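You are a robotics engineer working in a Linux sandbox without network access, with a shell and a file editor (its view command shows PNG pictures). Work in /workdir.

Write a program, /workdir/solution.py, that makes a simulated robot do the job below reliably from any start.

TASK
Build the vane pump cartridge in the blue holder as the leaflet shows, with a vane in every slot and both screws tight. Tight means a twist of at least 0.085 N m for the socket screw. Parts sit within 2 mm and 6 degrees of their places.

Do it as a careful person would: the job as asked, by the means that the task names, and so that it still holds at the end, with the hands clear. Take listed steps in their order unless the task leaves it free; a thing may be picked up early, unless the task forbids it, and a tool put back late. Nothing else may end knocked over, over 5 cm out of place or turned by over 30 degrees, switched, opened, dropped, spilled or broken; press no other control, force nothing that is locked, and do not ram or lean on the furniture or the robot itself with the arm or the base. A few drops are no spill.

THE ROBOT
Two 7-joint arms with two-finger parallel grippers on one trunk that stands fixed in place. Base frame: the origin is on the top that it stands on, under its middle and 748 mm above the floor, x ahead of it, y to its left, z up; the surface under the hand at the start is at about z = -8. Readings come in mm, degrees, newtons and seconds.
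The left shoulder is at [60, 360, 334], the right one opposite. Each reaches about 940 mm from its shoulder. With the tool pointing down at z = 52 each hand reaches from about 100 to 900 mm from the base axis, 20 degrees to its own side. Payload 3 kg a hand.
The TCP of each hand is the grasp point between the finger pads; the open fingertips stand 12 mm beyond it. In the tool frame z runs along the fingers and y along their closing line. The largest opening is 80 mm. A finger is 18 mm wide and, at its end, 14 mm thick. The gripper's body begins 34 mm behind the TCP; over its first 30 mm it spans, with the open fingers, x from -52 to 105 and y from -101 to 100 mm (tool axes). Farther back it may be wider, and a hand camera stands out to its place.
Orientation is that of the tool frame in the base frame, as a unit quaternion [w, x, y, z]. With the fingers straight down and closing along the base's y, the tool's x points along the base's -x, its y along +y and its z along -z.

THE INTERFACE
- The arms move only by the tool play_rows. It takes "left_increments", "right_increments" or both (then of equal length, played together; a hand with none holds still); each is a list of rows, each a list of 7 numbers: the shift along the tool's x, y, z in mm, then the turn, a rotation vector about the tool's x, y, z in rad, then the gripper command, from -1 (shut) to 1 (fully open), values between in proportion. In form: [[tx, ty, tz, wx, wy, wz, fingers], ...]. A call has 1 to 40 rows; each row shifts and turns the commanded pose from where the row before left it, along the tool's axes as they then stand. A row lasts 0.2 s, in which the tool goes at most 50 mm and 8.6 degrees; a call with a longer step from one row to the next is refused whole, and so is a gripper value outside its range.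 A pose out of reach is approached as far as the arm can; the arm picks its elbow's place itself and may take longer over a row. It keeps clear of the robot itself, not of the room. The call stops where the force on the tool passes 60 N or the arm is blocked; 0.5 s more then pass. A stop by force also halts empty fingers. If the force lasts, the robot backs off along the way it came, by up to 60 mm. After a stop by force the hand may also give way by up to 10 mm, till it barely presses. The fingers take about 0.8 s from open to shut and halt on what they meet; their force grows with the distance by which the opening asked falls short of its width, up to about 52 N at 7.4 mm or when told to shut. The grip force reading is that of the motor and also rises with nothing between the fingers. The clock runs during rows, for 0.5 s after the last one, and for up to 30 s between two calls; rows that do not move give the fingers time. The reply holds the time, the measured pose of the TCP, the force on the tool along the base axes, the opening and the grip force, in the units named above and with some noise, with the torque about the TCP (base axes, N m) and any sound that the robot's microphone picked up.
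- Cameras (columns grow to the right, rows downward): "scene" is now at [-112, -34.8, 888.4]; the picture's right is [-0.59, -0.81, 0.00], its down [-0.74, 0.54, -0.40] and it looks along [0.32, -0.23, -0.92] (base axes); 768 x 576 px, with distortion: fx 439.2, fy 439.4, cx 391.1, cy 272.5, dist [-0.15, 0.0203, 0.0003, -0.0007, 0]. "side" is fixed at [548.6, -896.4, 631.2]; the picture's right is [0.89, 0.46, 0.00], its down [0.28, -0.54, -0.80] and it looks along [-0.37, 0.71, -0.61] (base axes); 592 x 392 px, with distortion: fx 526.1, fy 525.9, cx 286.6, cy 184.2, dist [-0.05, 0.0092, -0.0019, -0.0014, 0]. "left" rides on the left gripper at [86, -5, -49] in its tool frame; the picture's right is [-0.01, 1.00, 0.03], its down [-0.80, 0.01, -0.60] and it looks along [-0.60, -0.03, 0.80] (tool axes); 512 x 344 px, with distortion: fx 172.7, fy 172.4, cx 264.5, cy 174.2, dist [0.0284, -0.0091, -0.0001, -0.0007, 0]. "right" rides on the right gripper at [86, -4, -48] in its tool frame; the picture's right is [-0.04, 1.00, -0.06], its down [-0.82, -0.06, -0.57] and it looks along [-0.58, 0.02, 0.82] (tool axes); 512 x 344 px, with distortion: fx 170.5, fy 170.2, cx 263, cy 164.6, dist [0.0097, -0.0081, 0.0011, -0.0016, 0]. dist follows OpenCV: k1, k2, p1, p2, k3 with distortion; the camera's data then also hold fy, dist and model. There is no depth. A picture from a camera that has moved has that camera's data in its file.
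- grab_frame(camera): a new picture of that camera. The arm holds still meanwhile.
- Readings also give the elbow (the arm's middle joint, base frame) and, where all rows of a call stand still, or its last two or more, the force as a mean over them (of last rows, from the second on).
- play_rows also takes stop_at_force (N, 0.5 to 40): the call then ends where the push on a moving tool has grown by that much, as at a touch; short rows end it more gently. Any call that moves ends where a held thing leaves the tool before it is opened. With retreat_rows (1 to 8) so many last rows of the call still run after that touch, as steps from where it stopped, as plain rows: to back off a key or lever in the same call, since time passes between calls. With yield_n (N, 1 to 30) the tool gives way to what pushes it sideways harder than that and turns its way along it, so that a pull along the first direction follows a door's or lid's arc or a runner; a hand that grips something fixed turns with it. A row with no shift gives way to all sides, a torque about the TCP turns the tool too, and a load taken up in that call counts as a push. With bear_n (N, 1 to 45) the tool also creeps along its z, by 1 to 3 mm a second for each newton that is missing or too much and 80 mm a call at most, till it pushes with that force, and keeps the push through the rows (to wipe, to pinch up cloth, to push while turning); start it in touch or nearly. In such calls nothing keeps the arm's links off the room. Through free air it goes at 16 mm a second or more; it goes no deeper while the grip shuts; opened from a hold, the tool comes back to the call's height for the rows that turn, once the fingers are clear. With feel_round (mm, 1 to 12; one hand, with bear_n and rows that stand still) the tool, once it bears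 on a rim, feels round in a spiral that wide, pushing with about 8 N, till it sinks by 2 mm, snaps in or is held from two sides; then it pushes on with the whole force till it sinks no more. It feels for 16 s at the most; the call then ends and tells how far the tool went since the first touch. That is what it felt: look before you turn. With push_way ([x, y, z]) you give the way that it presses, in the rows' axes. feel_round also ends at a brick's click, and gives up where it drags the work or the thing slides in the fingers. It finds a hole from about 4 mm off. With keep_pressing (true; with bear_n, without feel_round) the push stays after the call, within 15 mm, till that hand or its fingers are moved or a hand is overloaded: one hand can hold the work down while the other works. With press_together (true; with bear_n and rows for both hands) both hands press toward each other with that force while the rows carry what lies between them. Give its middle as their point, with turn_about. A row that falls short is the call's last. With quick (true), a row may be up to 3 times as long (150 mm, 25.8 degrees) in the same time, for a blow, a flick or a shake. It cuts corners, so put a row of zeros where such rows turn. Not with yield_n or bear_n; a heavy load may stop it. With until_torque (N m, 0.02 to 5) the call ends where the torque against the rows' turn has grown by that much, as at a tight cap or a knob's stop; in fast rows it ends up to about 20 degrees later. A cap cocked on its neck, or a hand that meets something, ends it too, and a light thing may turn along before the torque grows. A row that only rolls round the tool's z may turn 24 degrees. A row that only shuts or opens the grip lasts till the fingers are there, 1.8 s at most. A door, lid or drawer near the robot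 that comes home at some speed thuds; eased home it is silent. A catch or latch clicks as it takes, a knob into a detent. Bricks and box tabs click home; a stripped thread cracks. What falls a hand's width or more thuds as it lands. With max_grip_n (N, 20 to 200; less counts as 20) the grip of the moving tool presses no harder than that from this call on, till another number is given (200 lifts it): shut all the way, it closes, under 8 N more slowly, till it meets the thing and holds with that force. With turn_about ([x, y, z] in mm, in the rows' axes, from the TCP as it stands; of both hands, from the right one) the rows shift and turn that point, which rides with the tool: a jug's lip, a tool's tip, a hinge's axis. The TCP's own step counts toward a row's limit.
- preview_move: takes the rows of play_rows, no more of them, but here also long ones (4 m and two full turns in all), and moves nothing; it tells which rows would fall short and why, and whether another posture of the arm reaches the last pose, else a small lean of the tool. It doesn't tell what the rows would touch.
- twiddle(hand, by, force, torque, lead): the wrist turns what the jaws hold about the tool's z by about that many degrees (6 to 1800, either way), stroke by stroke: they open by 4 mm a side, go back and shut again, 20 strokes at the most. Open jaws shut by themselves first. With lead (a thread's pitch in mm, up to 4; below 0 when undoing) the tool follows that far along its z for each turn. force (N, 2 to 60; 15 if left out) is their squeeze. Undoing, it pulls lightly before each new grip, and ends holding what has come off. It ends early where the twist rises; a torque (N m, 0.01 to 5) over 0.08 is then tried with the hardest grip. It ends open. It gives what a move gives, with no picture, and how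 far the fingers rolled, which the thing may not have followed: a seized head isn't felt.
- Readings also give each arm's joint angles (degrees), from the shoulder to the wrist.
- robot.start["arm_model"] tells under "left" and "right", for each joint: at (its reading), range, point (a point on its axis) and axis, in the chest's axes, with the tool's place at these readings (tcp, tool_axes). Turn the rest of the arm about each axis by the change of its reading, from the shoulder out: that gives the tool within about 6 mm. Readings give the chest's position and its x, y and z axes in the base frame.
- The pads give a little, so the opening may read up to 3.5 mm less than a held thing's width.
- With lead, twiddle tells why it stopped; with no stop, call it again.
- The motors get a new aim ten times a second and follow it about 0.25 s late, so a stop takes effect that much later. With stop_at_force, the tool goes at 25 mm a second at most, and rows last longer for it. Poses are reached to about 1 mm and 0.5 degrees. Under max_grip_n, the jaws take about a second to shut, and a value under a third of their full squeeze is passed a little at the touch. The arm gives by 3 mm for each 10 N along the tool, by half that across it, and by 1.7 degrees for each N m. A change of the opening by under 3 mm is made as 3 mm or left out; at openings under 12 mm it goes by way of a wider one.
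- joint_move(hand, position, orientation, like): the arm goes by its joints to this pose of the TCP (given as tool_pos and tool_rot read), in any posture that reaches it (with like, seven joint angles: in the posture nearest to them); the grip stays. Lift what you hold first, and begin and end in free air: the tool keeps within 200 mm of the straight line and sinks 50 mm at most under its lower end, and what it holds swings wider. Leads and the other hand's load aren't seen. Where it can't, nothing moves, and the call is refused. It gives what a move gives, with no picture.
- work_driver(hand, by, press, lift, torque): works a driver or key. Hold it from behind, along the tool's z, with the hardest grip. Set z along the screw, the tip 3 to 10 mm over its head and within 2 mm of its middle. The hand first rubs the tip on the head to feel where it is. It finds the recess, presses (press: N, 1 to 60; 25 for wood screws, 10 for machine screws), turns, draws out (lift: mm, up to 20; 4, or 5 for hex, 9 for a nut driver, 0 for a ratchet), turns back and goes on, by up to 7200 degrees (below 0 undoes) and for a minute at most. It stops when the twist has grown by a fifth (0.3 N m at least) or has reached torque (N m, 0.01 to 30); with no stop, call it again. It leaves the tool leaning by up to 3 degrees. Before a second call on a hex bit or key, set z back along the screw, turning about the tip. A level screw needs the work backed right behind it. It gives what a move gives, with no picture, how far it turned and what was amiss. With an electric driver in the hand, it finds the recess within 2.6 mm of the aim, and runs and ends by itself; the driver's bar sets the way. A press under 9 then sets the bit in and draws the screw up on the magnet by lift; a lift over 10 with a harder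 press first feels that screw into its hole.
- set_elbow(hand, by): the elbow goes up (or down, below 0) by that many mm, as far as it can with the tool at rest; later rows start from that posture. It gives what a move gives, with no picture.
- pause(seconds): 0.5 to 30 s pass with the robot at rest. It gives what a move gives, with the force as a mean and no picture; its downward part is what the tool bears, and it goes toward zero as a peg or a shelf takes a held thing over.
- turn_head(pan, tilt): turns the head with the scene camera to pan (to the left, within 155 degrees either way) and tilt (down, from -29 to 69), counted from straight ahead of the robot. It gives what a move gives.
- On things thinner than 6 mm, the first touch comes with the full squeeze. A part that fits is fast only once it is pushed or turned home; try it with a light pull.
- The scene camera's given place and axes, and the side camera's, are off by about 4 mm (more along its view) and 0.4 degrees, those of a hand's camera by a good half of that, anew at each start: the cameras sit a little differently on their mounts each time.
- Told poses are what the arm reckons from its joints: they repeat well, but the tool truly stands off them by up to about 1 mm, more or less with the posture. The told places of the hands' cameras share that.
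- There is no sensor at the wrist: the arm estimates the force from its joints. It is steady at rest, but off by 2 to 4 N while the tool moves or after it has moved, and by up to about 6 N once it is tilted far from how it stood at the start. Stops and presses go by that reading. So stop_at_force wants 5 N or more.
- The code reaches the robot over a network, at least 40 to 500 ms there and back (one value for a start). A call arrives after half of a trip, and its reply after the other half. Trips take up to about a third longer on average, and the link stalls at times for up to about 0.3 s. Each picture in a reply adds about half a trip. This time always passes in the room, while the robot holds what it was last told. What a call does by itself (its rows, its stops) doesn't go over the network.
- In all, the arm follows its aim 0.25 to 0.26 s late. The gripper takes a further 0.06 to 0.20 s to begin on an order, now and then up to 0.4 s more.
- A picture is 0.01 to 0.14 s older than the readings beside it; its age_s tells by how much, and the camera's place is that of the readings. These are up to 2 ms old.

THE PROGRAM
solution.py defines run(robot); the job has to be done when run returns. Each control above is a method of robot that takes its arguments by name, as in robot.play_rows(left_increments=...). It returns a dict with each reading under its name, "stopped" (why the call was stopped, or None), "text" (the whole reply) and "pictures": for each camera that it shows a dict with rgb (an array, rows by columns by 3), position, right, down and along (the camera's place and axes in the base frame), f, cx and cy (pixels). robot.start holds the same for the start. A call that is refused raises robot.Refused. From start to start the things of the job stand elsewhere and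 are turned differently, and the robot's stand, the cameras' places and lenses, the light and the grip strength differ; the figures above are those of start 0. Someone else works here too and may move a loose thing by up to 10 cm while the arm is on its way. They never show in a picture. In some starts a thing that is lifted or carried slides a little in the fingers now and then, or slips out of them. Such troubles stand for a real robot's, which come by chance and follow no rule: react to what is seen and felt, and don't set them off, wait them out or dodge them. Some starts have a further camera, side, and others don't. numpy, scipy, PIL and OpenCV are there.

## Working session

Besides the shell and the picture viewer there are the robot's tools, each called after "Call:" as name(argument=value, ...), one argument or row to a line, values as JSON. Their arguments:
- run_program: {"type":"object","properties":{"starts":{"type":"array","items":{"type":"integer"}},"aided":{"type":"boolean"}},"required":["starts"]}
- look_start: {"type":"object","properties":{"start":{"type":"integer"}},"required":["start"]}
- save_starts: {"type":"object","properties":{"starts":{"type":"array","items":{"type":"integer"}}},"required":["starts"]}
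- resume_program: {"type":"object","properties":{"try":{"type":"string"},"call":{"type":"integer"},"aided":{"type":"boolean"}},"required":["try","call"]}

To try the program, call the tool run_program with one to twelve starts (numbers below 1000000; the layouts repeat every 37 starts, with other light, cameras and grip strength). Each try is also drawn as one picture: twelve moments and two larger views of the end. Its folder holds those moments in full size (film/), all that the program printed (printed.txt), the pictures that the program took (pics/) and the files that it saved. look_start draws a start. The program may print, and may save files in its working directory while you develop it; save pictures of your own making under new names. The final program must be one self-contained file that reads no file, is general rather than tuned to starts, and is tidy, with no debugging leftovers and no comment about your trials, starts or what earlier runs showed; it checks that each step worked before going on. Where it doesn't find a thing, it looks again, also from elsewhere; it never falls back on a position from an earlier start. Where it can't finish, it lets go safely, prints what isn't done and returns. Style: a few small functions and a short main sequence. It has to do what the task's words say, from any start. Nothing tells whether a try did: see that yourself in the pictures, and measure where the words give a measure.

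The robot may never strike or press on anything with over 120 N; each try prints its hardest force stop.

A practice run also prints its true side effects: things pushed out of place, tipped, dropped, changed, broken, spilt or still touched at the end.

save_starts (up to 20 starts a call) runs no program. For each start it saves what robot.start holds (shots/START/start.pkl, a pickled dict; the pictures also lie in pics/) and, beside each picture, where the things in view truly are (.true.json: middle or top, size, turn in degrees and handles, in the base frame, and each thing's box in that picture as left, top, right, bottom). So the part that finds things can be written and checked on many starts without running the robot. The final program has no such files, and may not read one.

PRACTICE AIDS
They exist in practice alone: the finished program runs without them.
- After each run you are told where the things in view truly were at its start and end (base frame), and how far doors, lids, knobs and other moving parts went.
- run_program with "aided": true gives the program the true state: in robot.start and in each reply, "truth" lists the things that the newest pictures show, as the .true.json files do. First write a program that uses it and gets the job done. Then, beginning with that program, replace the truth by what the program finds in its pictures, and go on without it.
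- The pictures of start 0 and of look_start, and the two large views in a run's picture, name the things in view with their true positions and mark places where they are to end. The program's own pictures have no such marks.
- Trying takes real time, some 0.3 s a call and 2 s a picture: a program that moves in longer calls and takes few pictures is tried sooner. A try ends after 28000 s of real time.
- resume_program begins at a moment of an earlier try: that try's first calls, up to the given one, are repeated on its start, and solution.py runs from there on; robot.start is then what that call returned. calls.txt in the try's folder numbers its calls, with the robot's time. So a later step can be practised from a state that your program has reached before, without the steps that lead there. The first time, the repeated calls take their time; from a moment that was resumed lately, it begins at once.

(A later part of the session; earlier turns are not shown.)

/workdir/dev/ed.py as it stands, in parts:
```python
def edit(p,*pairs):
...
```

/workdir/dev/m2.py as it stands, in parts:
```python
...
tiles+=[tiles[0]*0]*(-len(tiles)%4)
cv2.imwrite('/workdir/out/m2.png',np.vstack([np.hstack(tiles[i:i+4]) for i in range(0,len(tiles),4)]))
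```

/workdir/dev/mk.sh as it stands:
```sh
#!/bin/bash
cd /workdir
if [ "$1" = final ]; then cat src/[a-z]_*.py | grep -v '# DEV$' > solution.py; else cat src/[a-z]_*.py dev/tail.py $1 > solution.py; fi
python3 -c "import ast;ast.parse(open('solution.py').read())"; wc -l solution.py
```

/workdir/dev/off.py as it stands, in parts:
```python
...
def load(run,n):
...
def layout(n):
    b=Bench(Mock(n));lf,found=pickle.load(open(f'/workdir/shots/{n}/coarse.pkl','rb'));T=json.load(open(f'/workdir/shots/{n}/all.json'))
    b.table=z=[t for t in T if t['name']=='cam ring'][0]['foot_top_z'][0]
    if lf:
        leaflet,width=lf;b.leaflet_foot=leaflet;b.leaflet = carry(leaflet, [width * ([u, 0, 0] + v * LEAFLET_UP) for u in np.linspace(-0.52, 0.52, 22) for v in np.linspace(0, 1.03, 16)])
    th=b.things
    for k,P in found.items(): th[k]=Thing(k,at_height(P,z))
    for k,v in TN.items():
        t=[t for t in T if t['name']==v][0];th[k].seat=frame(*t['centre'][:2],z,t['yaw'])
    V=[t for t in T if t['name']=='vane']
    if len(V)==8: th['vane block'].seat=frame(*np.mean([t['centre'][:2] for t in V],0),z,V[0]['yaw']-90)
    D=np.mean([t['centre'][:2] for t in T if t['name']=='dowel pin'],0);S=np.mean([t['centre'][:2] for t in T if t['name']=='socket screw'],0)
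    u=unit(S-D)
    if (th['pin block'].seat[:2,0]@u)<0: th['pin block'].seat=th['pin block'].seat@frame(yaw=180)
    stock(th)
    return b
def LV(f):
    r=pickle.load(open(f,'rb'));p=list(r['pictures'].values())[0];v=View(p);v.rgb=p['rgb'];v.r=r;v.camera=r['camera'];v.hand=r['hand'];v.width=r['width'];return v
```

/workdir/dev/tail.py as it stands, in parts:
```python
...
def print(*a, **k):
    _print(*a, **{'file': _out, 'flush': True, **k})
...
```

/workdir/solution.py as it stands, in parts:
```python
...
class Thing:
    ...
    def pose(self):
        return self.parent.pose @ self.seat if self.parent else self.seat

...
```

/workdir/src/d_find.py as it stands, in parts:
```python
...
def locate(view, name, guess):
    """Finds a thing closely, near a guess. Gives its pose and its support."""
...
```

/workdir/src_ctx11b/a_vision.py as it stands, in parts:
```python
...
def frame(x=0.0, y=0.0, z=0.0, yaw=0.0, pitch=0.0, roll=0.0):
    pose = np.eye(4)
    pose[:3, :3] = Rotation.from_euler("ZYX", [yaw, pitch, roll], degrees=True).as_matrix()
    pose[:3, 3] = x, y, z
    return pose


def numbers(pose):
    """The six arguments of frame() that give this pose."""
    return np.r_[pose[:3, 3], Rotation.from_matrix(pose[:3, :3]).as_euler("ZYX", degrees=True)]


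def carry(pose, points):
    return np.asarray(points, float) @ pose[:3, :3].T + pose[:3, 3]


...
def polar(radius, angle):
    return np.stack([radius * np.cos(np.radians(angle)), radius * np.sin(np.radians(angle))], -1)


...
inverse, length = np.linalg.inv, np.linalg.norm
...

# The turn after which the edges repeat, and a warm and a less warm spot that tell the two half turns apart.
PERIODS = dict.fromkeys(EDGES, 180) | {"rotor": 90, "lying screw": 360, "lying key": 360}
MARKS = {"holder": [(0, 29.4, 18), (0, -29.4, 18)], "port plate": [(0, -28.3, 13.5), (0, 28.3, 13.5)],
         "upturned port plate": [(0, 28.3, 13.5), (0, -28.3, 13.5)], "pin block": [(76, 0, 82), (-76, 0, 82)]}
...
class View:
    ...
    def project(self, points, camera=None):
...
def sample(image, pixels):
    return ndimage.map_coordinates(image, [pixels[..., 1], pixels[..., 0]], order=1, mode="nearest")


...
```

Call:
run_program(
  starts=[285,259],
  aided=true,
)

```text
start 285: the program ran to its end; ended at 607 s after 344 calls; force stops 0; side effects: none; picture: runs/062_start285/film.png
truly, at the start (base frame, mm): notched port plate middle [120.0, 240.0, 0.0], turned 116.0 degrees; slotted rotor middle [412.0, -17.0, 4.0], turned -94.0 degrees; cam ring middle [262.0, 98.0, 5.0], turned -155.0 degrees; hubbed pressure plate middle [386.0, 192.0, 6.0], turned -132.0 degrees; vane middle [169.0, -196.0, 9.0], turned -168.0 degrees; vane middle [177.0, -231.0, 9.0], turned -168.0 degrees; vane middle [205.0, -188.0, 9.0], turned -168.0 degrees; vane middle [220.0, -259.0, 9.0], turned -168.0 degrees; vane middle [227.0, -294.0, 9.0], turned -168.0 degrees; dowel pin middle [359.0, -148.0, 21.0], turned 120.0 degrees; dowel pin middle [369.0, -180.0, 21.0],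 turned 128.0 degrees; socket screw middle [380.0, -213.0, 23.0], turned 99.0 degrees; socket screw middle [390.0, -245.0, 23.0], turned 21.0 degrees; leaflet middle [631.0, 91.0, 136.0], turned -86.0 degrees; t-handle hex key middle [404.0, -289.0, 40.0], turned 17.0 degrees; pin block middle [381.0, -216.0, 6.0], turned -73.0 degrees
truly, at the end (base frame, mm): notched port plate middle [295.0, -40.0, 12.0], turned -84.0 degrees; slotted rotor middle [412.0, -17.0, 4.0], turned -94.0 degrees; cam ring middle [262.0, 98.0, 5.0], turned -155.0 degrees; hubbed pressure plate middle [386.0, 192.0, 6.0], turned -132.0 degrees; vane middle [169.0, -196.0, 9.0], turned -168.0 degrees; vane middle [177.0, -231.0, 9.0], turned -168.0 degrees; vane middle [205.0, -188.0, 9.0], turned -168.0 degrees; vane middle [212.0, -223.0, 9.0], turned -170.0 degrees; vane middle [220.0, -259.0, 9.0], turned -168.0 degrees; vane middle [227.0, -294.0, 9.0], turned -168.0 degrees; socket screw middle [380.0, -213.0, 23.0], turned 99.0 degrees; socket screw middle [390.0, -245.0, 23.0], turned 21.0 degrees

start 259: the program ran to its end; ended at 317 s after 165 calls; force stops 0; side effects: none; picture: runs/062_start259/film.png
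truly, at the start (base frame, mm): notched port plate middle [58.0, -137.0, -1.0], turned 154.0 degrees; slotted rotor middle [173.0, -261.0, 4.0], turned 164.0 degrees; cam ring middle [218.0, -117.0, 4.0], turned 91.0 degrees; hubbed pressure plate middle [459.0, -220.0, 5.0], turned 108.0 degrees; vane middle [250.0, -468.0, 9.0], turned -103.0 degrees; vane middle [285.0, -476.0, 9.0], turned -103.0 degrees; vane middle [320.0, -484.0, 9.0], turned -103.0 degrees; vane middle [355.0, -492.0, 9.0], turned -103.0 degrees; vane middle [258.0, -433.0, 9.0], turned -103.0 degrees; vane middle [293.0, -441.0, 9.0], turned -103.0 degrees; vane middle [328.0, -449.0, 9.0], turned -107.0 degrees; vane middle [363.0, -457.0, 9.0], turned -103.0 degrees; dowel pin middle [399.0, -278.0, 20.0], turned -7.0 degrees; dowel pin middle [423.0, -301.0, 20.0], turned 116.0 degrees; socket screw middle [447.0, -325.0, 22.0], turned -147.0 degrees; socket screw middle [471.0, -349.0, 22.0], turned 71.0 degrees
truly, at the end (base frame, mm): notched port plate middle [275.0, -219.0, 11.0], turned -51.0 degrees; slotted rotor middle [173.0, -261.0, 4.0], turned 164.0 degrees; cam ring middle [218.0, -117.0, 4.0], turned 91.0 degrees; hubbed pressure plate middle [459.0, -220.0, 5.0], turned 108.0 degrees; vane middle [250.0, -468.0, 9.0], turned -103.0 degrees; vane middle [285.0, -476.0, 9.0], turned -103.0 degrees; vane middle [320.0, -484.0, 9.0], turned -103.0 degrees; vane middle [355.0, -492.0, 9.0], turned -103.0 degrees; vane middle [258.0, -433.0, 9.0], turned -103.0 degrees; vane middle [293.0, -441.0, 9.0], turned -103.0 degrees; vane middle [328.0, -449.0, 9.0], turned -107.0 degrees; vane middle [363.0, -457.0, 9.0], turned -103.0 degrees; dowel pin middle [399.0, -278.0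, 20.0], turned -7.0 degrees; dowel pin middle [423.0, -301.0, 20.0], turned 116.0 degrees; socket screw middle [447.0, -325.0, 22.0], turned -147.0 degrees; socket screw middle [471.0, -349.0, 22.0], turned 71.0 degrees
```

```bash
cd /workdir; for s in 285 259; do grep -E "^plan|trouble|drag|back out" runs/062_start$s/out.txt | sed -E "s/plan port plate //;s/\.0//g;s/False, //;s/[(')]//g;s/ +/ /g" | tr '\n' ';' | cut -c1-1100; echo; done
```

```text
inf False;6 right, [-1, 1, -20, -20];5.3 right, [-2, -0, 10, -20];7.7 right, [-1, 1, -20, -20];7.7 right, [-2, -1, 20, -25];9.8 right, [-2, 1, -30, -25];10.6 right, [1, 1, -150, -20];15 left, [3, 0, 0, 50];trouble: the port plate is harder to reach than it seemed;inf False;15 left, [3, 0, 0, 50];10 right, [-2, 1, -30, -25];14.9 left, [3, 0, 0, 50];10 right, [-2, 1, -30, -25];15.5 left, [3, 0, 0, 50];9.9 right, [-2, 1, -30, -25];15.2 left, [3, 0, 0, 50];9.9 right, [-2, 1, -30, -25];15.4 left, [3, 0, 0, 50];9.9 right, [-2, 1, -30, -25];15.6 left, [3, 0, 0, 50];10 right, [-2, 1, -30, -25];15 left, [3, 0, 0, 50];10.1 right, [-2, 1, -30, -25];15.1 left, [3, 0, 0, 50];10 right, [-2, 1, -30, -25];14.9 left, [3, 0, 0, 50];10 right, [-2, 1, -30, -25];15.3 left, [3, 0, 0, 50];9.9 right, [-2, 1, -30, -25];15.1 left, [3, 0, 0, 50];10 right, [-2, 1, -30, -25];15.2 left, [-3, 0, 180, 50];5 left, [0, 0, -105, 0];

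8.5 left, [0, 0, -30, 0];6.2 left, [0, 0, -90, 0];7.7 left, [0, 0, -30, 0];6.2 left, [0, 0, -90, 0];7.7 left, [0, 0, -30, 0];6.2 left, [0, 0, -90, 0];7.7 left, [0, 0, -30, 0];6.1 left, [0, 0, -90, 0];7.7 left, [0, 0, -30, 0];6.2 left, [0, 0, -90, 0];7.7 left, [0, 0, -30, 0];6.2 left, [0, 0, -90, 0];7.7 left, [0, 0, -30, 0];6.2 left, [0, 0, -90, 0];7.7 left, [0, 0, -30, 0];6.2 left, [0, 0, -90, 0];7.7 left, [0, 0, -30, 0];6.2 left, [0, 0, -90, 0];7.7 left, [0, 0, -30, 0];
```

```bash
cd /workdir; grep -E "locate|bore" runs/062_start259/out.txt | sed -E "s/ +/ /g" | head -8 | tr '\n' ';'; echo; grep -E "locate" runs/062_start259/out.txt | tail -2; grep -E "locate|bore" runs/062_start285/out.txt | sed -E "s/ +/ /g" | tail -14 | tr '\n' ';'; sed -n '/^def right_way_round/,/^def /p' src/a_vision.py; sed -n '/^PERIODS/,/^KEY_TIP/p' src/a_vision.py | cut -c1-130
```

```text
#64 locate port plate 0.73 0.73 moved [-0.4 -2.3 0. -1.2]; bore 0.79 0.23;#68 locate port plate 0.79 0.72 moved [ 0.9 -1.3 0. 0.2]; bore 0.85 0.09;#72 locate port plate 0.73 0.74 moved [ 1. -1.1 0. -0.2]; bore 0.8 0.23;#76 locate port plate 0.79 0.74 moved [ 0.9 -0.8 0. 0.4]; bore 0.84 0.12;
#132 locate port plate 0.8 0.75 moved [ 0.9 -0.8  0.   0.6]
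#136 locate port plate 0.73 0.72 moved [ 0.9 -0.4  0.  -0.5]
#236 locate port plate 0.55 0.71 moved [ 4.7 -1.9 0. 0.4]; bore 0.9 0.36;#243 locate port plate 0.83 0.79 moved [ 4.8 -2.1 0. -0.3]; bore 0.87 0.18;#251 locate port plate 0.54 0.71 moved [ 4.5 -2. 0. 0.8]; bore 0.91 0.26;#258 locate port plate 0.83 0.76 moved [ 4.4 -1.9 0. -0.8]; bore 0.87 0.16;#266 locate port plate 0.56 0.72 moved [ 4.2 -1.8 0. 0.9]; bore 0.9 0.41;#285 locate port plate 0.83 0.77 moved [-4.2 1.9 0. -1. ]; bore 0.87 0.18;#318 locate port plate 0.81 0.77 moved [ 0.1 -0.3 0. -0.1]; bore 0.83 0.17;def right_way_round(views, name, pose):
    if name not in MARKS:
        return pose
    warm, other = sum(sample(ndimage.gaussian_filter(view.layers[1], 1), view.project(carry(pose, MARKS[name])))
                      for view in views)
    return pose if warm > other else pose @ frame(yaw=180)


def match_edges(view, camera, edges, pose, reach):
PERIODS = dict.fromkeys(EDGES, 180) | {"rotor": 90, "lying screw": 360, "lying key": 360}
MARKS = {"holder": [(0, 29.4, 18), (0, -29.4, 18)], "port plate": [(0, -28.3, 13.5), (0, 28.3, 13.5)],
         "upturned port plate": [(0, 28.3, 13.5), (0, -28.3, 13.5)], "pin block": [(76, 0, 82), (-76, 0, 82)]}

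KEY_TIP = np.vstack([outline(polar(2.5, np.linspace(90, 270, 9)), DARK, 0),  # as its hand's camera sees it
```

```bash
cd /workdir/dev; cat > n1.py <<'E'
from off import *
import io,contextlib
D=[]
for d in sorted(glob.glob('/workdir/runs/0[3-6]*')):
    seen=[]
    for f in sorted(glob.glob(d+'/v0[0-3]*.pkl'))[:(40 if '062' in d else 12)]:
        try: v=LV(f)
        except Exception: continue
        t=[t for t in v.r.get('truth') or [] if 'port plate' in t['name']]
        if not t or t[0]['tilt']>3 or 'holder' not in v.r['things']: continue
        t=t[0];z=v.r['things']['holder'][2,3]
        if t['foot_top_z'][0]>z+4 or length(v.hand[:3,3]-t['centre'])>95: continue
        if any(length(v.camera[:3,3]-s)<8 for s in seen): continue
        seen.append(v.camera[:3,3])
        g=frame(*t['centre'][:2],z,t['yaw'])
        with contextlib.redirect_stdout(io.StringIO()): p,s=locate(v,'port plate',g)
        dy=numbers(inverse(g)@p)[3]
        if s>0.42: D.append((f,p if abs(dy)<90 else p@frame(yaw=180),abs(dy)<90))
print(len(D),[(f[14:-4]) for f,p,ok in D if not ok]);pickle.dump(D,open('/workdir/out/notch.pkl','wb'))
T=[]
for f,p,ok in ([x for x in D if not x[2]]+D[::9])[:12]:
    v=LV(f);g=np.moveaxis(np.mgrid[-38:38:300j,-38:38:300j,14:15],0,-1)[:,:,0][...,[1,0,2]]
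    u=v.project(carry(p,g)).astype('f4');T.append(cv2.remap(v.rgb[...,::-1].copy(),u[...,0],u[...,1],cv2.INTER_CUBIC));cv2.putText(T[-1],str(ok),(3,16),0,.6,(0,255,255),2)
cv2.imwrite('/workdir/out/m2.png',np.vstack([np.hstack(T[i:i+4]) for i in range(0,8,4)]))
E
timeout 570 python3 n1.py
```

```text
153 ['038_start0/v0051', '040_start0/v0051', '045_start37/v0065', '062_start259/v0064', '062_start285/v0088']
```

View /workdir/out/m2.png

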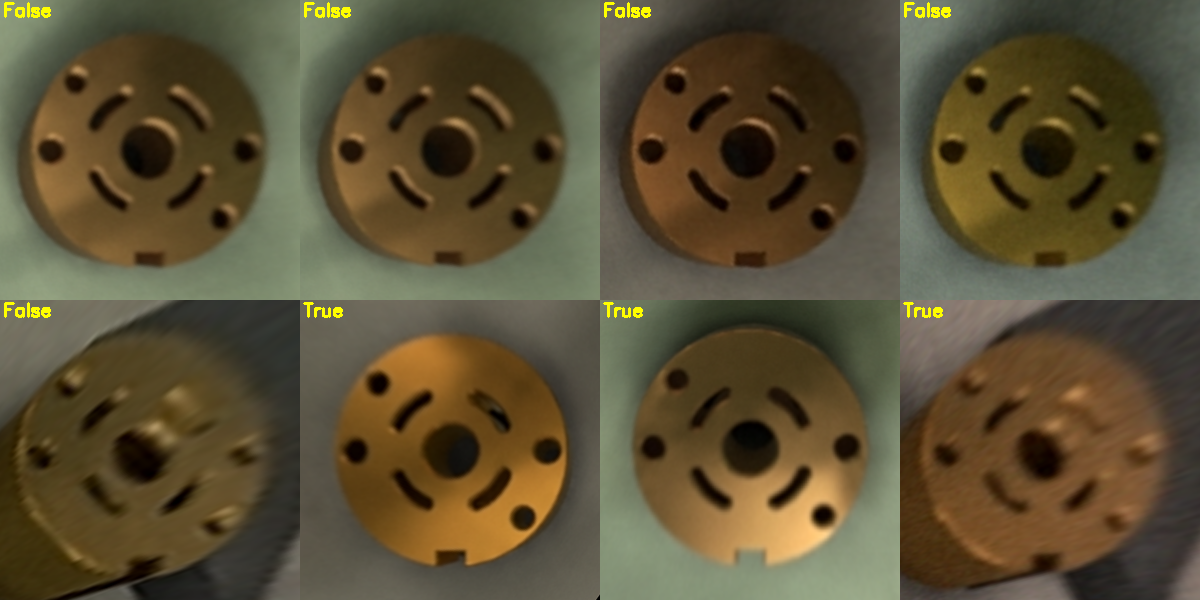

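```bash
cd /workdir/dev; sed -n '/^class View/,/def project/p' ../src/a_vision.py | grep -E "layers|rgb" ; sed -n '/^def polar/,/^$/p;/^def sample/,/^$/p' ../src/a_vision.py; cat > n2.py <<'E'
from off import *
D=pickle.load(open('/workdir/out/notch.pkl','rb'));V=[(LV(f),p) for f,p,_ in D]
for r,a,z,sig in product((27.5,28.3),(13,17),(14,),(1,)):
  for w in ((1,0),(1,1),(1,2)):
    N=np.c_[polar(r,np.array([90-a,90,90+a])),[z]*3]
    def c(v,p): return sum(k*abs(sample(ndimage.gaussian_filter(l,sig),v.project(carry(p,N)))@[1,-2,1]) for k,l in zip(w,v.layers))
    q=np.sort([c(v,p)/c(v,p@frame(yaw=180)) for v,p in V]);print(r,a,w,q[:5],q[75].round(1))
E
python3 n2.py
```

```text
        rgb = picture["rgb"].astype(np.float32)
        plain = np.ptp(rgb, axis=2) < 0.3 * rgb.max(2)
        rgb /= np.median(rgb[plain], axis=0)
        self.layers = np.array([rgb.mean(2), rgb[..., 0] - rgb[..., 2]])
def polar(radius, angle):
    return np.stack([radius * np.cos(np.radians(angle)), radius * np.sin(np.radians(angle))], -1)

def sample(image, pixels):
    return ndimage.map_coordinates(image, [pixels[..., 1], pixels[..., 0]], order=1, mode="nearest")

27.5 13 (1, 0) [0.4 0.5 0.8 0.9 1. ] 26.7
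27.5 13 (1, 1) [3.  4.  5.3 5.5 5.7] 27.3
27.5 13 (1, 2) [3.2 4.5 5.6 5.8 6. ] 28.6
27.5 17 (1, 0) [0.3 0.3 0.6 0.6 0.7] 17.9
27.5 17 (1, 1) [2.4 2.9 3.5 3.6 3.7] 22.6
27.5 17 (1, 2) [2.6 2.8 3.7 4.2 4.3] 24.8
28.3 13 (1, 0) [0.2 0.3 0.9 1.2 1.5] 19.0
28.3 13 (1, 1) [3.3 4.4 5.2 5.3 6. ] 21.9
28.3 13 (1, 2) [3.5 5.3 6.  6.6 6.9] 22.9
28.3 17 (1, 0) [0.1 0.8 0.9 1.  1.2] 15.6
28.3 17 (1, 1) [2.6 3.6 3.9 4.  4.2] 18.4
28.3 17 (1, 2) [2.8 4.5 4.5 4.5 4.6] 20.4
```

```bash
cd /workdir/dev; cat > e1.py <<'E'
from ed import edit
edit('src/a_vision.py',
(('MARKS = {','\nKEY_TIP'),'''MARKS = {"holder": [(0, 29.4, 18)], "port plate": [(-6.3, 27.3, 14), (0, 28, 14), (6.3, 27.3, 14)],
         "pin block": [(76, 0, 82)], "upturned port plate": [(-6.3, -27.3, 14), (0, -28, 14), (6.3, -27.3, 14)]}
'''),
('and a warm and a less warm spot that tell the two half turns apart.','and what tells the half turns apart: a warm spot, or a notch in the rim.'),
(('def right_way_round','\n\ndef match_edges'),'''def right_way_round(views, name, pose):
    def mark(pose):
        values = np.array([[sample(ndimage.gaussian_filter(layer, 1), view.project(carry(pose, MARKS[name])))
                            for layer in view.layers] for view in views])
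        return abs(values @ [1, -2, 1]).sum() if "plate" in name else values[:, 1].sum()

    return max(pose, pose @ frame(yaw=180), key=mark) if name in MARKS else pose
'''))
E
python3 e1.py; cat > n3.py <<'E'
from off import *
D=pickle.load(open('/workdir/out/notch.pkl','rb'))
print(sum(np.allclose(right_way_round([LV(f)],'port plate',p@frame(yaw=180)),p) for f,p,_ in D),len(D))
for d in sorted(glob.glob('/workdir/runs/060_*'))[:6]:
    b=load(d.split('/')[-1],int(sorted(glob.glob(d+'/s0*.pkl'))[0][-8:-4]));v=LV(sorted(glob.glob(d+'/v0*.pkl'))[2])
    print([np.allclose(right_way_round([w],k,b.things[k].pose@frame(yaw=180)),b.things[k].pose) for w,k in ((v,'holder'),(b.first_view,'pin block'))],end=' ')
E
python3 n3.py; OMP_NUM_THREADS=1 timeout 200 python3 sim.py 28 9 | cut -c1-120; cd ..; dev/mk.sh final; awk 'length>120' solution.py; cp solution.py out/final_v2.py
```

```text
153 153
[True, True] [True, True] [True, True] [True, True] [True, True] [True, True] 28 9s LLLLLLLLLLLLLLLLRLR max (17.2, 'screw') roomy [ 73. -33.   0.  -0.] 11.0
9 4s LLL!roLLLRRRRRRRRLLLR max (10.4, 'vane')
1838 solution.py
```

```bash
cd /workdir; cmp solution.py out/final_v2.py && echo same; ls runs | tail -2
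```

```text
same
062_start259
062_start285
```

Call:
run_program(
  starts=[299,300,301,305,308,315,320,323,325,326,327,331],
  aided=false,
)

```text
start 299: the program ran to its end; ended at 2122 s after 1320 calls; force stops 0; side effects: none; picture: runs/063_start299/film.png
truly, at the start (base frame, mm): notched port plate middle [204.0, -241.0, 5.0], turned -173.0 degrees; slotted rotor middle [154.0, 117.0, 10.0], turned 0.0 degrees; cam ring middle [148.0, -41.0, 10.0], turned -98.0 degrees; hubbed pressure plate middle [30.0, 171.0, 11.0], turned -151.0 degrees; vane middle [281.0, -256.0, 15.0], turned -171.0 degrees; vane middle [287.0, -292.0, 15.0], turned -171.0 degrees; vane middle [292.0, -328.0, 15.0], turned -171.0 degrees; vane middle [298.0, -363.0, 15.0], turned -171.0 degrees; vane middle [316.0, -251.0, 15.0], turned -171.0 degrees; vane middle [322.0, -286.0, 15.0], turned -171.0 degrees; vane middle [328.0, -322.0, 15.0], turned -171.0 degrees; vane middle [333.0, -357.0, 15.0], turned -171.0 degrees; dowel pin middle [418.0, -168.0, 26.0], turned -57.0 degrees; dowel pin middle [442.0, -192.0, 26.0], turned -60.0 degrees; socket screw middle [466.0, -216.0, 29.0], turned 30.0 degrees; socket screw middle [491.0, -240.0, 29.0], turned -171.0 degrees
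truly, at the end (base frame, mm): notched port plate middle [232.0, -113.0, 17.0], turned -46.0 degrees; slotted rotor middle [232.0, -113.0, 36.0], turned -45.0 degrees; cam ring middle [232.0, -113.0, 36.0], turned -47.0 degrees; hubbed pressure plate middle [232.0, -113.0, 61.0], turned 133.0 degrees; vane middle [219.0, -107.0, 36.0], turned 157.0 degrees; vane middle [226.0, -126.0, 36.0], turned -113.0 degrees; vane middle [237.0, -126.0, 36.0], turned -68.0 degrees; vane middle [218.0, -118.0, 36.0], turned -158.0 degrees; vane middle [245.0, -118.0, 36.0], turned 156.0 degrees; vane middle [245.0, -108.0, 36.0], turned -159.0 degrees; vane middle [238.0, -99.0, 36.0], turned -113.0 degrees; vane middle [227.0, -100.0, 36.0], turned -68.0 degrees; dowel pin middle [206.0, -111.0, 33.0], turned -149.0 degrees; dowel pin middle [257.0, -114.0, 33.0], turned -151.0 degrees; socket screw middle [249.0, -130.0, 41.0], turned -67.0 degrees; socket screw middle [215.0, -95.0, 41.0], turned 119.0 degrees
trouble: the pressure plate slipped out of the fingers
trouble: the pressure plate slipped out of the fingers

start 300: the program ran to its end; ended at 1743 s after 1042 calls; force stops 0; side effects: none; picture: runs/063_start300/film.png
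truly, at the start (base frame, mm): notched port plate middle [328.0, 255.0, 4.0], turned 94.0 degrees; slotted rotor middle [99.0, 24.0, 8.0], turned 44.0 degrees; cam ring middle [183.0, 115.0, 9.0], turned 4.0 degrees; hubbed pressure plate middle [352.0, -40.0, 10.0], turned -68.0 degrees; dowel pin middle [385.0, -129.0, 25.0], turned 105.0 degrees; dowel pin middle [369.0, -158.0, 25.0], turned -77.0 degrees; socket screw middle [352.0, -188.0, 27.0], turned -100.0 degrees; socket screw middle [336.0, -218.0, 27.0], turned 127.0 degrees; leaflet middle [558.0, 73.0, 136.0], turned -77.0 degrees; t-handle hex key middle [313.0, -258.0, 44.0], turned -29.0 degrees; marking blue bottle middle [668.0, -468.0, 74.0], turned -69.0 degrees; pin block middle [350.0, -192.0, 10.0], turned -119.0 degrees
truly, at the end (base frame, mm): notched port plate middle [221.0, 2.0, 16.0], turned -86.0 degrees; slotted rotor middle [221.0, 2.0, 34.0], turned 6.0 degrees; cam ring middle [222.0, 2.0, 35.0], turned 94.0 degrees; hubbed pressure plate middle [222.0, 2.0, 60.0], turned -86.0 degrees; socket screw middle [220.0, 27.0, 39.0], turned -88.0 degrees; socket screw middle [223.0, -22.0, 39.0], turned 102.0 degrees

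start 301: the program ran to its end; ended at 1947 s after 1237 calls; force stops 0; side effects: none; picture: runs/063_start301/film.png
truly, at the start (base frame, mm): notched port plate middle [238.0, -244.0, 4.0], turned 163.0 degrees; slotted rotor middle [189.0, 125.0, 9.0], turned 160.0 degrees; cam ring middle [351.0, -5.0, 9.0], turned -2.0 degrees; hubbed pressure plate middle [180.0, -62.0, 10.0], turned -106.0 degrees; vane middle [372.0, -268.0, 14.0], turned -156.0 degrees; vane middle [387.0, -301.0, 14.0], turned -156.0 degrees; vane middle [401.0, -334.0, 14.0], turned -156.0 degrees; vane middle [416.0, -367.0, 14.0], turned -156.0 degrees; vane middle [405.0, -254.0, 14.0], turned -156.0 degrees; vane middle [420.0, -287.0, 14.0], turned -156.0 degrees; vane middle [434.0, -320.0, 14.0], turned -156.0 degrees; vane middle [449.0, -353.0, 14.0], turned -156.0 degrees; dowel pin middle [434.0, -185.0, 25.0], turned 0.0 degrees; dowel pin middle [465.0, -200.0, 25.0], turned -23.0 degrees; socket screw middle [495.0, -215.0, 28.0], turned -46.0 degrees; socket screw middle [526.0, -230.0, 28.0], turned 175.0 degrees
truly, at the end (base frame, mm): notched port plate middle [292.0, -146.0, 16.0], turned -46.0 degrees; slotted rotor middle [293.0, -146.0, 35.0], turned 44.0 degrees; cam ring middle [292.0, -146.0, 35.0], turned -46.0 degrees; hubbed pressure plate middle [293.0, -146.0, 60.0], turned 134.0 degrees; vane middle [280.0, -140.0, 35.0], turned 157.0 degrees; vane middle [287.0, -159.0, 35.0], turned -113.0 degrees; vane middle [298.0, -159.0, 35.0], turned -68.0 degrees; vane middle [306.0, -140.0, 35.0], turned -159.0 degrees; vane middle [279.0, -151.0, 35.0], turned -158.0 degrees; vane middle [305.0, -151.0, 35.0], turned 157.0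 degrees; vane middle [287.0, -133.0, 35.0], turned -68.0 degrees; vane middle [298.0, -133.0, 35.0], turned -113.0 degrees; dowel pin middle [318.0, -147.0, 32.0], turned -20.0 degrees; dowel pin middle [267.0, -144.0, 32.0], turned -42.0 degrees; socket screw middle [309.0, -163.0, 40.0], turned 32.0 degrees; socket screw middle [275.0, -128.0, 40.0], turned -81.0 degrees
trouble: the rotor slipped out of the fingers

start 305: the program ran to its end; ended at 1924 s after 1232 calls; force stops 0; side effects: none; picture: runs/063_start305/film.png
truly, at the start (base frame, mm): notched port plate middle [352.0, -104.0, 3.0], turned 140.0 degrees; slotted rotor middle [113.0, -20.0, 8.0], turned -129.0 degrees; cam ring middle [206.0, -161.0, 8.0], turned -74.0 degrees; hubbed pressure plate middle [287.0, -40.0, 9.0], turned 68.0 degrees; vane middle [382.0, -334.0, 13.0], turned -94.0 degrees; vane middle [418.0, -337.0, 13.0], turned -94.0 degrees; vane middle [454.0, -339.0, 13.0], turned -94.0 degrees; vane middle [490.0, -342.0, 13.0], turned -94.0 degrees; vane middle [385.0, -298.0, 13.0], turned -94.0 degrees; vane middle [421.0, -301.0, 13.0], turned -94.0 degrees; vane middle [457.0, -304.0, 13.0], turned -94.0 degrees; vane middle [492.0, -306.0, 13.0], turned -94.0 degrees; dowel pin middle [421.0, -142.0, 24.0], turned -30.0 degrees; dowel pin middle [449.0, -161.0, 24.0], turned 44.0 degrees; socket screw middle [477.0, -180.0, 26.0], turned -117.0 degrees; socket screw middle [505.0, -199.0, 26.0], turned -179.0 degrees
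truly, at the end (base frame, mm): notched port plate middle [316.0, -194.0, 15.0], turned -40.0 degrees; cam ring middle [316.0, -194.0, 34.0], turned -40.0 degrees; hubbed pressure plate middle [316.0, -194.0, 59.0], turned -40.0 degrees; vane middle [312.0, -207.0, 34.0], turned -107.0 degrees; vane middle [310.0, -182.0, 34.0], turned -63.0 degrees; vane middle [320.0, -181.0, 34.0], turned -107.0 degrees; vane middle [329.0, -188.0, 34.0], turned -153.0 degrees; vane middle [302.0, -190.0, 34.0], turned 162.0 degrees; vane middle [302.0, -201.0, 34.0], turned -153.0 degrees; vane middle [323.0, -206.0, 34.0], turned -62.0 degrees; vane middle [329.0, -198.0, 34.0], turned 163.0 degrees; dowel pin middle [341.0, -193.0, 31.0], turned -113.0 degrees; dowel pin middle [291.0, -195.0, 31.0], turned -50.0 degrees; socket screw middle [297.0, -178.0, 38.0], turned -166.0 degrees; socket screw middle [335.0, -210.0, 38.0], turned -51.0 degrees

start 308: the program ran to its end; ended at 2806 s after 1454 calls; force stops 0; side effects: none; picture: runs/063_start308/film.png
truly, at the start (base frame, mm): notched port plate middle [153.0, 0.0, 2.0], turned 59.0 degrees; slotted rotor middle [201.0, -268.0, 7.0], turned -31.0 degrees; cam ring middle [-86.0, -77.0, 7.0], turned 135.0 degrees; hubbed pressure plate middle [136.0, -162.0, 8.0], turned 86.0 degrees; vane middle [471.0, -323.0, 12.0], turned -124.0 degrees; vane middle [501.0, -343.0, 12.0], turned -124.0 degrees; vane middle [462.0, -273.0, 12.0], turned -124.0 degrees; vane middle [492.0, -293.0, 12.0], turned -124.0 degrees; vane middle [521.0, -313.0, 12.0], turned -124.0 degrees; dowel pin middle [475.0, -78.0, 23.0], turned 156.0 degrees; dowel pin middle [489.0, -109.0, 23.0], turned 11.0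 degrees; socket screw middle [502.0, -141.0, 26.0], turned -59.0 degrees; socket screw middle [516.0, -172.0, 26.0], turned 47.0 degrees; vane block middle [467.0, -298.0, 2.0], turned -34.0 degrees; t-handle hex key middle [535.0, -214.0, 42.0], turned 24.0 degrees; leaflet middle [450.0, 168.0, 118.0], turned -43.0 degrees
truly, at the end (base frame, mm): notched port plate middle [309.0, -152.0, 14.0], turned -41.0 degrees; slotted rotor middle [309.0, -152.0, 33.0], turned -41.0 degrees; cam ring middle [309.0, -152.0, 33.0], turned 139.0 degrees; hubbed pressure plate middle [310.0, -152.0, 58.0], turned 139.0 degrees; vane middle [295.0, -147.0, 33.0], turned -20.0 degrees; dowel pin middle [284.0, -152.0, 30.0], turned -84.0 degrees; socket screw middle [290.0, -136.0, 38.0], turned -67.0 degrees; socket screw middle [327.0, -168.0, 38.0], turned -2.0 degrees

start 315: the program ran to its end; ended at 1902 s after 1133 calls; force stops 0; side effects: none; picture: runs/063_start315/film.png
truly, at the start (base frame, mm): notched port plate middle [453.0, 110.0, -1.0], turned -114.0 degrees; slotted rotor middle [211.0, -45.0, 3.0], turned -156.0 degrees; cam ring middle [421.0, 27.0, 4.0], turned -109.0 degrees; hubbed pressure plate middle [245.0, 118.0, 5.0], turned -92.0 degrees; vane middle [216.0, -122.0, 8.0], turned 160.0 degrees; vane middle [204.0, -156.0, 8.0], turned 160.0 degrees; vane middle [191.0, -190.0, 8.0], turned 160.0 degrees; vane middle [179.0, -224.0, 8.0], turned 160.0 degrees; vane middle [250.0, -135.0, 8.0], turned 160.0 degrees; vane middle [238.0, -168.0, 8.0], turned 160.0 degrees; vane middle [225.0, -202.0, 8.0], turned 160.0 degrees; vane middle [213.0, -236.0, 8.0], turned -17.0 degrees; dowel pin middle [437.0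, -113.0, 20.0], turned 45.0 degrees; dowel pin middle [426.0, -145.0, 20.0], turned 121.0 degrees; socket screw middle [414.0, -177.0, 22.0], turned 96.0 degrees; socket screw middle [403.0, -209.0, 22.0], turned -90.0 degrees
truly, at the end (base frame, mm): notched port plate middle [304.0, 25.0, 11.0], turned -89.0 degrees; slotted rotor middle [305.0, 25.0, 29.0], turned -89.0 degrees; cam ring middle [304.0, 25.0, 30.0], turned -90.0 degrees; hubbed pressure plate middle [305.0, 25.0, 55.0], turned -90.0 degrees; vane middle [292.0, 30.0, 29.0], turned 158.0 degrees; vane middle [319.0, 19.0, 29.0], turned -22.0 degrees; vane middle [310.0, 39.0, 29.0], turned -111.0 degrees; vane middle [318.0, 31.0, 29.0], turned -157.0 degrees; vane middle [299.0, 38.0, 29.0], turned -66.0 degrees; vane middle [292.0, 19.0, 29.0], turned -157.0 degrees; vane middle [300.0, 12.0, 29.0], turned -112.0 degrees; vane middle [310.0, 12.0, 29.0], turned 113.0 degrees; dowel pin middle [322.0, 7.0, 27.0], turned 116.0 degrees; dowel pin middle [287.0, 44.0, 27.0], turned 147.0 degrees; socket screw middle [304.0, 50.0, 34.0], turned 99.0 degrees; socket screw middle [305.0, 0.0, 34.0], turned -135.0 degrees

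start 320: the program ran to its end; ended at 2472 s after 1580 calls; force stops 0; side effects: none; picture: runs/063_start320/film.png
truly, at the start (base frame, mm): notched port plate middle [236.0, -241.0, 1.0], turned 76.0 degrees; slotted rotor middle [139.0, -185.0, 6.0], turned 149.0 degrees; cam ring middle [207.0, 93.0, 6.0], turned -114.0 degrees; hubbed pressure plate middle [285.0, 7.0, 7.0], turned 21.0 degrees; vane middle [365.0, -293.0, 11.0], turned -164.0 degrees; vane middle [375.0, -327.0, 11.0], turned -164.0 degrees; vane middle [385.0, -362.0, 11.0], turned -164.0 degrees; vane middle [395.0, -396.0, 11.0], turned 13.0 degrees; vane middle [400.0, -283.0, 11.0], turned -164.0 degrees; vane middle [410.0, -317.0, 11.0], turned -164.0 degrees; vane middle [420.0, -352.0, 11.0], turned -164.0 degrees; vane middle [430.0, -386.0, 11.0], turned -164.0 degrees; dowel pin middle [491.0, -180.0, 22.0], turned -2.0 degrees; dowel pin middle [513.0, -207.0, 22.0], turned -71.0 degrees; socket screw middle [534.0, -233.0, 25.0], turned 61.0 degrees; socket screw middle [555.0, -260.0, 25.0], turned -18.0 degrees
truly, at the end (base frame, mm): notched port plate middle [292.0, -171.0, 13.0], turned -52.0 degrees; slotted rotor middle [292.0, -171.0, 32.0], turned 128.0 degrees; cam ring middle [292.0, -171.0, 32.0], turned 128.0 degrees; hubbed pressure plate middle [291.0, -171.0, 57.0], turned -51.0 degrees; vane middle [304.0, -177.0, 32.0], turned 150.0 degrees; vane middle [276.0, -175.0, 32.0], turned -165.0 degrees; vane middle [296.0, -184.0, 32.0], turned -75.0 degrees; vane middle [305.0, -167.0, 32.0], turned 15.0 degrees; vane middle [280.0, -163.0, 32.0], turned 150.0 degrees; vane middle [284.0, -185.0, 32.0], turned -120.0 degrees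; vane middle [289.0, -157.0, 32.0], turned -75.0 degrees; vane middle [299.0, -159.0, 32.0], turned -121.0 degrees; dowel pin middle [317.0, -175.0, 29.0], turned -75.0 degrees; socket screw middle [307.0, -190.0, 37.0], turned 47.0 degrees; socket screw middle [277.0, -151.0, 37.0], turned -36.0 degrees
trouble: the vane slipped out of the fingers

start 323: the program ran to its end; ended at 2424 s after 1236 calls; force stops 0; side effects: none; picture: runs/063_start323/film.png
truly, at the start (base frame, mm): notched port plate middle [118.0, -171.0, 3.0], turned 4.0 degrees; slotted rotor middle [158.0, 61.0, 7.0], turned 65.0 degrees; cam ring middle [228.0, -271.0, 8.0], turned 169.0 degrees; hubbed pressure plate middle [323.0, -81.0, 9.0], turned 131.0 degrees; vane middle [356.0, -332.0, 12.0], turned -108.0 degrees; vane middle [391.0, -343.0, 12.0], turned -108.0 degrees; vane middle [425.0, -354.0, 12.0], turned -108.0 degrees; vane middle [459.0, -366.0, 12.0], turned -108.0 degrees; vane middle [368.0, -298.0, 12.0], turned -108.0 degrees; vane middle [402.0, -309.0, 12.0], turned -108.0 degrees; vane middle [436.0, -320.0, 12.0], turned 76.0 degrees; vane middle [470.0, -332.0, 12.0], turned -108.0 degrees; dowel pin middle [492.0, -198.0, 24.0], turned -5.0 degrees; socket screw middle [513.0, -225.0, 26.0], turned -23.0 degrees; socket screw middle [533.0, -252.0, 26.0], turned 117.0 degrees; leaflet middle [442.0, 145.0, 135.0], turned -56.0 degrees
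truly, at the end (base frame, mm): notched port plate middle [314.0, -194.0, 15.0], turned -41.0 degrees; slotted rotor middle [315.0, -194.0, 33.0], turned 50.0 degrees; cam ring middle [314.0, -194.0, 34.0], turned 139.0 degrees; hubbed pressure plate middle [315.0, -194.0, 59.0], turned 139.0 degrees; vane middle [310.0, -207.0, 33.0], turned -108.0 degrees; vane middle [308.0, -181.0, 33.0], turned -63.0 degrees; vane middle [328.0, -198.0, 33.0], turned 163.0 degrees; vane middle [329.0, -187.0, 33.0], turned -151.0 degrees; vane middle [301.0, -190.0, 33.0], turned 162.0 degrees; vane middle [301.0, -201.0, 33.0], turned -153.0 degrees; vane middle [321.0, -206.0, 33.0], turned 117.0 degrees; vane middle [319.0, -180.0, 33.0], turned -107.0 degrees; socket screw middle [296.0, -178.0, 38.0], turned 97.0 degrees; socket screw middle [333.0, -210.0, 38.0], turned 64.0 degrees

start 325: the program ran to its end; ended at 1999 s after 1264 calls; force stops 0; side effects: none; picture: runs/063_start325/film.png
truly, at the start (base frame, mm): notched port plate middle [86.0, -141.0, 6.0], turned -68.0 degrees; slotted rotor middle [192.0, -252.0, 11.0], turned -154.0 degrees; cam ring middle [281.0, 42.0, 11.0], turned 66.0 degrees; hubbed pressure plate middle [195.0, -28.0, 12.0], turned -46.0 degrees; vane middle [272.0, -296.0, 16.0], turned 52.0 degrees; vane middle [301.0, -318.0, 16.0], turned -127.0 degrees; vane middle [330.0, -339.0, 16.0], turned -127.0 degrees; vane middle [359.0, -361.0, 16.0], turned -127.0 degrees; vane middle [294.0, -268.0, 16.0], turned -127.0 degrees; vane middle [323.0, -289.0, 16.0], turned -127.0 degrees; vane middle [352.0, -311.0, 16.0], turned -127.0 degrees; vane middle [380.0, -332.0, 16.0], turned -127.0 degrees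; dowel pin middle [410.0, -150.0, 27.0], turned -127.0 degrees; dowel pin middle [434.0, -174.0, 27.0], turned 159.0 degrees; socket screw middle [458.0, -198.0, 29.0], turned -121.0 degrees; socket screw middle [481.0, -223.0, 29.0], turned -62.0 degrees
truly, at the end (base frame, mm): notched port plate middle [265.0, -167.0, 18.0], turned -52.0 degrees; slotted rotor middle [266.0, -167.0, 37.0], turned -142.0 degrees; cam ring middle [266.0, -166.0, 37.0], turned -52.0 degrees; hubbed pressure plate middle [266.0, -166.0, 62.0], turned -52.0 degrees; vane middle [272.0, -154.0, 37.0], turned -121.0 degrees; vane middle [277.0, -173.0, 37.0], turned 149.0 degrees; socket screw middle [250.0, -147.0, 41.0], turned -165.0 degrees; socket screw middle [280.0, -186.0, 41.0], turned -87.0 degrees
trouble: the cam ring slipped out of the fingers
trouble: the vane slipped out of the fingers

start 326: the program ran to its end; ended at 2444 s after 1365 calls; force stops 0; side effects: none; picture: runs/063_start326/film.png
truly, at the start (base frame, mm): notched port plate middle [327.0, 122.0, -1.0], turned -28.0 degrees; slotted rotor middle [203.0, 20.0, 4.0], turned -103.0 degrees; cam ring middle [391.0, -77.0, 4.0], turned 111.0 degrees; hubbed pressure plate middle [80.0, 201.0, 5.0], turned -147.0 degrees; dowel pin middle [339.0, -226.0, 20.0], turned -26.0 degrees; dowel pin middle [328.0, -258.0, 20.0], turned 173.0 degrees; socket screw middle [316.0, -290.0, 22.0], turned 44.0 degrees; socket screw middle [305.0, -322.0, 22.0], turned 1.0 degrees; t-handle hex key middle [290.0, -365.0, 39.0], turned -19.0 degrees; leaflet middle [567.0, -157.0, 115.0], turned -89.0 degrees; pin block middle [315.0, -294.0, 5.0], turned -109.0 degrees; marking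 blue bottle middle [694.0, -542.0, 74.0], turned -115.0 degrees
truly, at the end (base frame, mm): notched port plate middle [229.0, -78.0, 11.0], turned -91.0 degrees; slotted rotor middle [229.0, -79.0, 30.0], turned -90.0 degrees; cam ring middle [229.0, -79.0, 30.0], turned 89.0 degrees; hubbed pressure plate middle [228.0, -79.0, 55.0], turned 89.0 degrees; socket screw middle [229.0, -103.0, 34.0], turned 36.0 degrees; socket screw middle [229.0, -54.0, 34.0], turned -32.0 degrees
trouble: the rotor is not where it was
trouble: the vane is harder to reach than it seemed
trouble: the key slipped out of the fingers

start 327: the program ran to its end; ended at 1640 s after 1047 calls; force stops 0; side effects: none; picture: runs/063_start327/film.png
truly, at the start (base frame, mm): notched port plate middle [422.0, -233.0, -1.0], turned 58.0 degrees; slotted rotor middle [112.0, -159.0, 4.0], turned -89.0 degrees; cam ring middle [315.0, 109.0, 4.0], turned 18.0 degrees; hubbed pressure plate middle [407.0, 104.0, 5.0], turned -31.0 degrees; vane middle [209.0, -222.0, 9.0], turned -2.0 degrees; vane middle [209.0, -258.0, 9.0], turned -179.0 degrees; vane middle [210.0, -294.0, 9.0], turned -179.0 degrees; vane middle [211.0, -330.0, 9.0], turned -179.0 degrees; vane middle [245.0, -221.0, 9.0], turned -179.0 degrees; vane middle [245.0, -257.0, 9.0], turned -179.0 degrees; vane middle [246.0, -293.0, 9.0], turned -177.0 degrees; vane middle [247.0, -329.0, 9.0], turned -179.0 degrees; dowel pin middle [308.0, -203.0, 20.0], turned -165.0 degrees; dowel pin middle [315.0, -236.0, 20.0], turned 142.0 degrees; socket screw middle [321.0, -269.0, 23.0], turned 38.0 degrees; socket screw middle [328.0, -303.0, 23.0], turned -168.0 degrees
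truly, at the end (base frame, mm): notched port plate middle [276.0, -51.0, 11.0], turned -92.0 degrees; slotted rotor middle [276.0, -51.0, 30.0], turned 88.0 degrees; cam ring middle [276.0, -51.0, 30.0], turned 88.0 degrees; hubbed pressure plate middle [276.0, -51.0, 55.0], turned -91.0 degrees; vane middle [289.0, -58.0, 30.0], turned -24.0 degrees; vane middle [270.0, -64.0, 30.0], turned -114.0 degrees; vane middle [282.0, -39.0, 30.0], turned -115.0 degrees; vane middle [281.0, -64.0, 30.0], turned -70.0 degrees; vane middle [263.0, -46.0, 30.0], turned 155.0 degrees; vane middle [262.0, -57.0, 30.0], turned -160.0 degrees; vane middle [271.0, -38.0, 30.0], turned -70.0 degrees; vane middle [289.0, -47.0, 30.0], turned -159.0 degrees; dowel pin middle [260.0, -32.0, 27.0], turned -103.0 degrees; dowel pin middle [293.0, -70.0, 27.0], turned 157.0 degrees; socket screw middle [275.0, -76.0, 35.0], turned 56.0 degrees; socket screw middle [277.0, -26.0, 35.0], turned 166.0 degrees

start 331: the program ran to its end; ended at 1806 s after 1005 calls; force stops 0; side effects: none; picture: runs/063_start331/film.png
truly, at the start (base frame, mm): notched port plate middle [184.0, 21.0, 2.0], turned -53.0 degrees; slotted rotor middle [408.0, 17.0, 7.0], turned 171.0 degrees; cam ring middle [180.0, 209.0, 7.0], turned -64.0 degrees; hubbed pressure plate middle [439.0, 187.0, 8.0], turned -109.0 degrees; vane middle [158.0, -97.0, 12.0], turned 178.0 degrees; vane middle [156.0, -133.0, 12.0], turned 174.0 degrees; vane middle [155.0, -169.0, 12.0], turned 178.0 degrees; vane middle [153.0, -205.0, 12.0], turned 178.0 degrees; vane middle [194.0, -98.0, 12.0], turned 178.0 degrees; vane middle [192.0, -134.0, 12.0], turned -179.0 degrees; vane middle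 [191.0, -170.0, 12.0], turned 178.0 degrees; vane middle [189.0, -206.0, 12.0], turned 178.0 degrees; dowel pin middle [364.0, -102.0, 23.0], turned 131.0 degrees; dowel pin middle [375.0, -135.0, 23.0], turned 93.0 degrees; socket screw middle [385.0, -167.0, 26.0], turned 110.0 degrees; socket screw middle [396.0, -199.0, 26.0], turned 17.0 degrees
truly, at the end (base frame, mm): notched port plate middle [316.0, -5.0, 14.0], turned -92.0 degrees; slotted rotor middle [317.0, -5.0, 33.0], turned 89.0 degrees; cam ring middle [316.0, -5.0, 33.0], turned -91.0 degrees; hubbed pressure plate middle [316.0, -5.0, 58.0], turned -91.0 degrees; vane middle [329.0, -10.0, 33.0], turned -24.0 degrees; vane middle [321.0, -17.0, 33.0], turned -69.0 degrees; vane middle [329.0, 0.0, 33.0], turned -159.0 degrees; vane middle [312.0, 8.0, 33.0], turned -69.0 degrees; vane middle [303.0, 2.0, 33.0], turned -24.0 degrees; vane middle [322.0, 8.0, 33.0], turned -113.0 degrees; vane middle [302.0, -10.0, 33.0], turned -159.0 degrees; vane middle [311.0, -17.0, 33.0], turned -114.0 degrees; dowel pin middle [299.0, 14.0, 30.0], turned -179.0 degrees; dowel pin middle [333.0, -24.0, 30.0], turned 159.0 degrees; socket screw middle [316.0, -29.0, 38.0], turned 48.0 degrees; socket screw middle [317.0, 20.0, 38.0], turned -27.0 degrees
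```

```bash
cd /workdir; cmp solution.py out/final_v2.py && cmp solution.py runs/063_start299/solution.py && echo "solution.py is the file that ran"
python3 dev/m2.py 063 "{299:(232,-113,48),300:(222,2,47),301:(292,-146,47),305:(316,-194,46),308:(309,-152,45),315:(304,25,42),320:(292,-171,44),323:(314,-194,46),325:(266,-166,49),326:(229,-79,42),327:(276,-51,42),331:(316,-5,45)}"
python3 - <<'E'
import cv2,glob,numpy as np
T=[]
for d in sorted(glob.glob('/workdir/runs/063_*')):
    im=cv2.resize(cv2.imread(d+'/film.png')[690:900,250:490],None,fx=1.3,fy=1.3,interpolation=cv2.INTER_CUBIC);cv2.putText(im,d[-3:],(3,18),0,.7,(0,0,255),2);T.append(im)
cv2.imwrite('/workdir/out/m3.png',np.vstack([np.hstack(T[i:i+4]) for i in (0,4,8)]))
E
grep -c "not done" runs/063_*/printed.txt | tr '\n' ' '; grep -n -E "DEV|open\(|pickle|truth" solution.py | head
```

```text
solution.py is the file that ran
runs/063_start299/printed.txt:0 runs/063_start300/printed.txt:0 runs/063_start301/printed.txt:0 runs/063_start305/printed.txt:0 runs/063_start308/printed.txt:0 runs/063_start315/printed.txt:0 runs/063_start320/printed.txt:0 runs/063_start323/printed.txt:0 runs/063_start325/printed.txt:0 runs/063_start326/printed.txt:0 runs/063_start327/printed.txt:0 runs/063_start331/printed.txt:0 
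```

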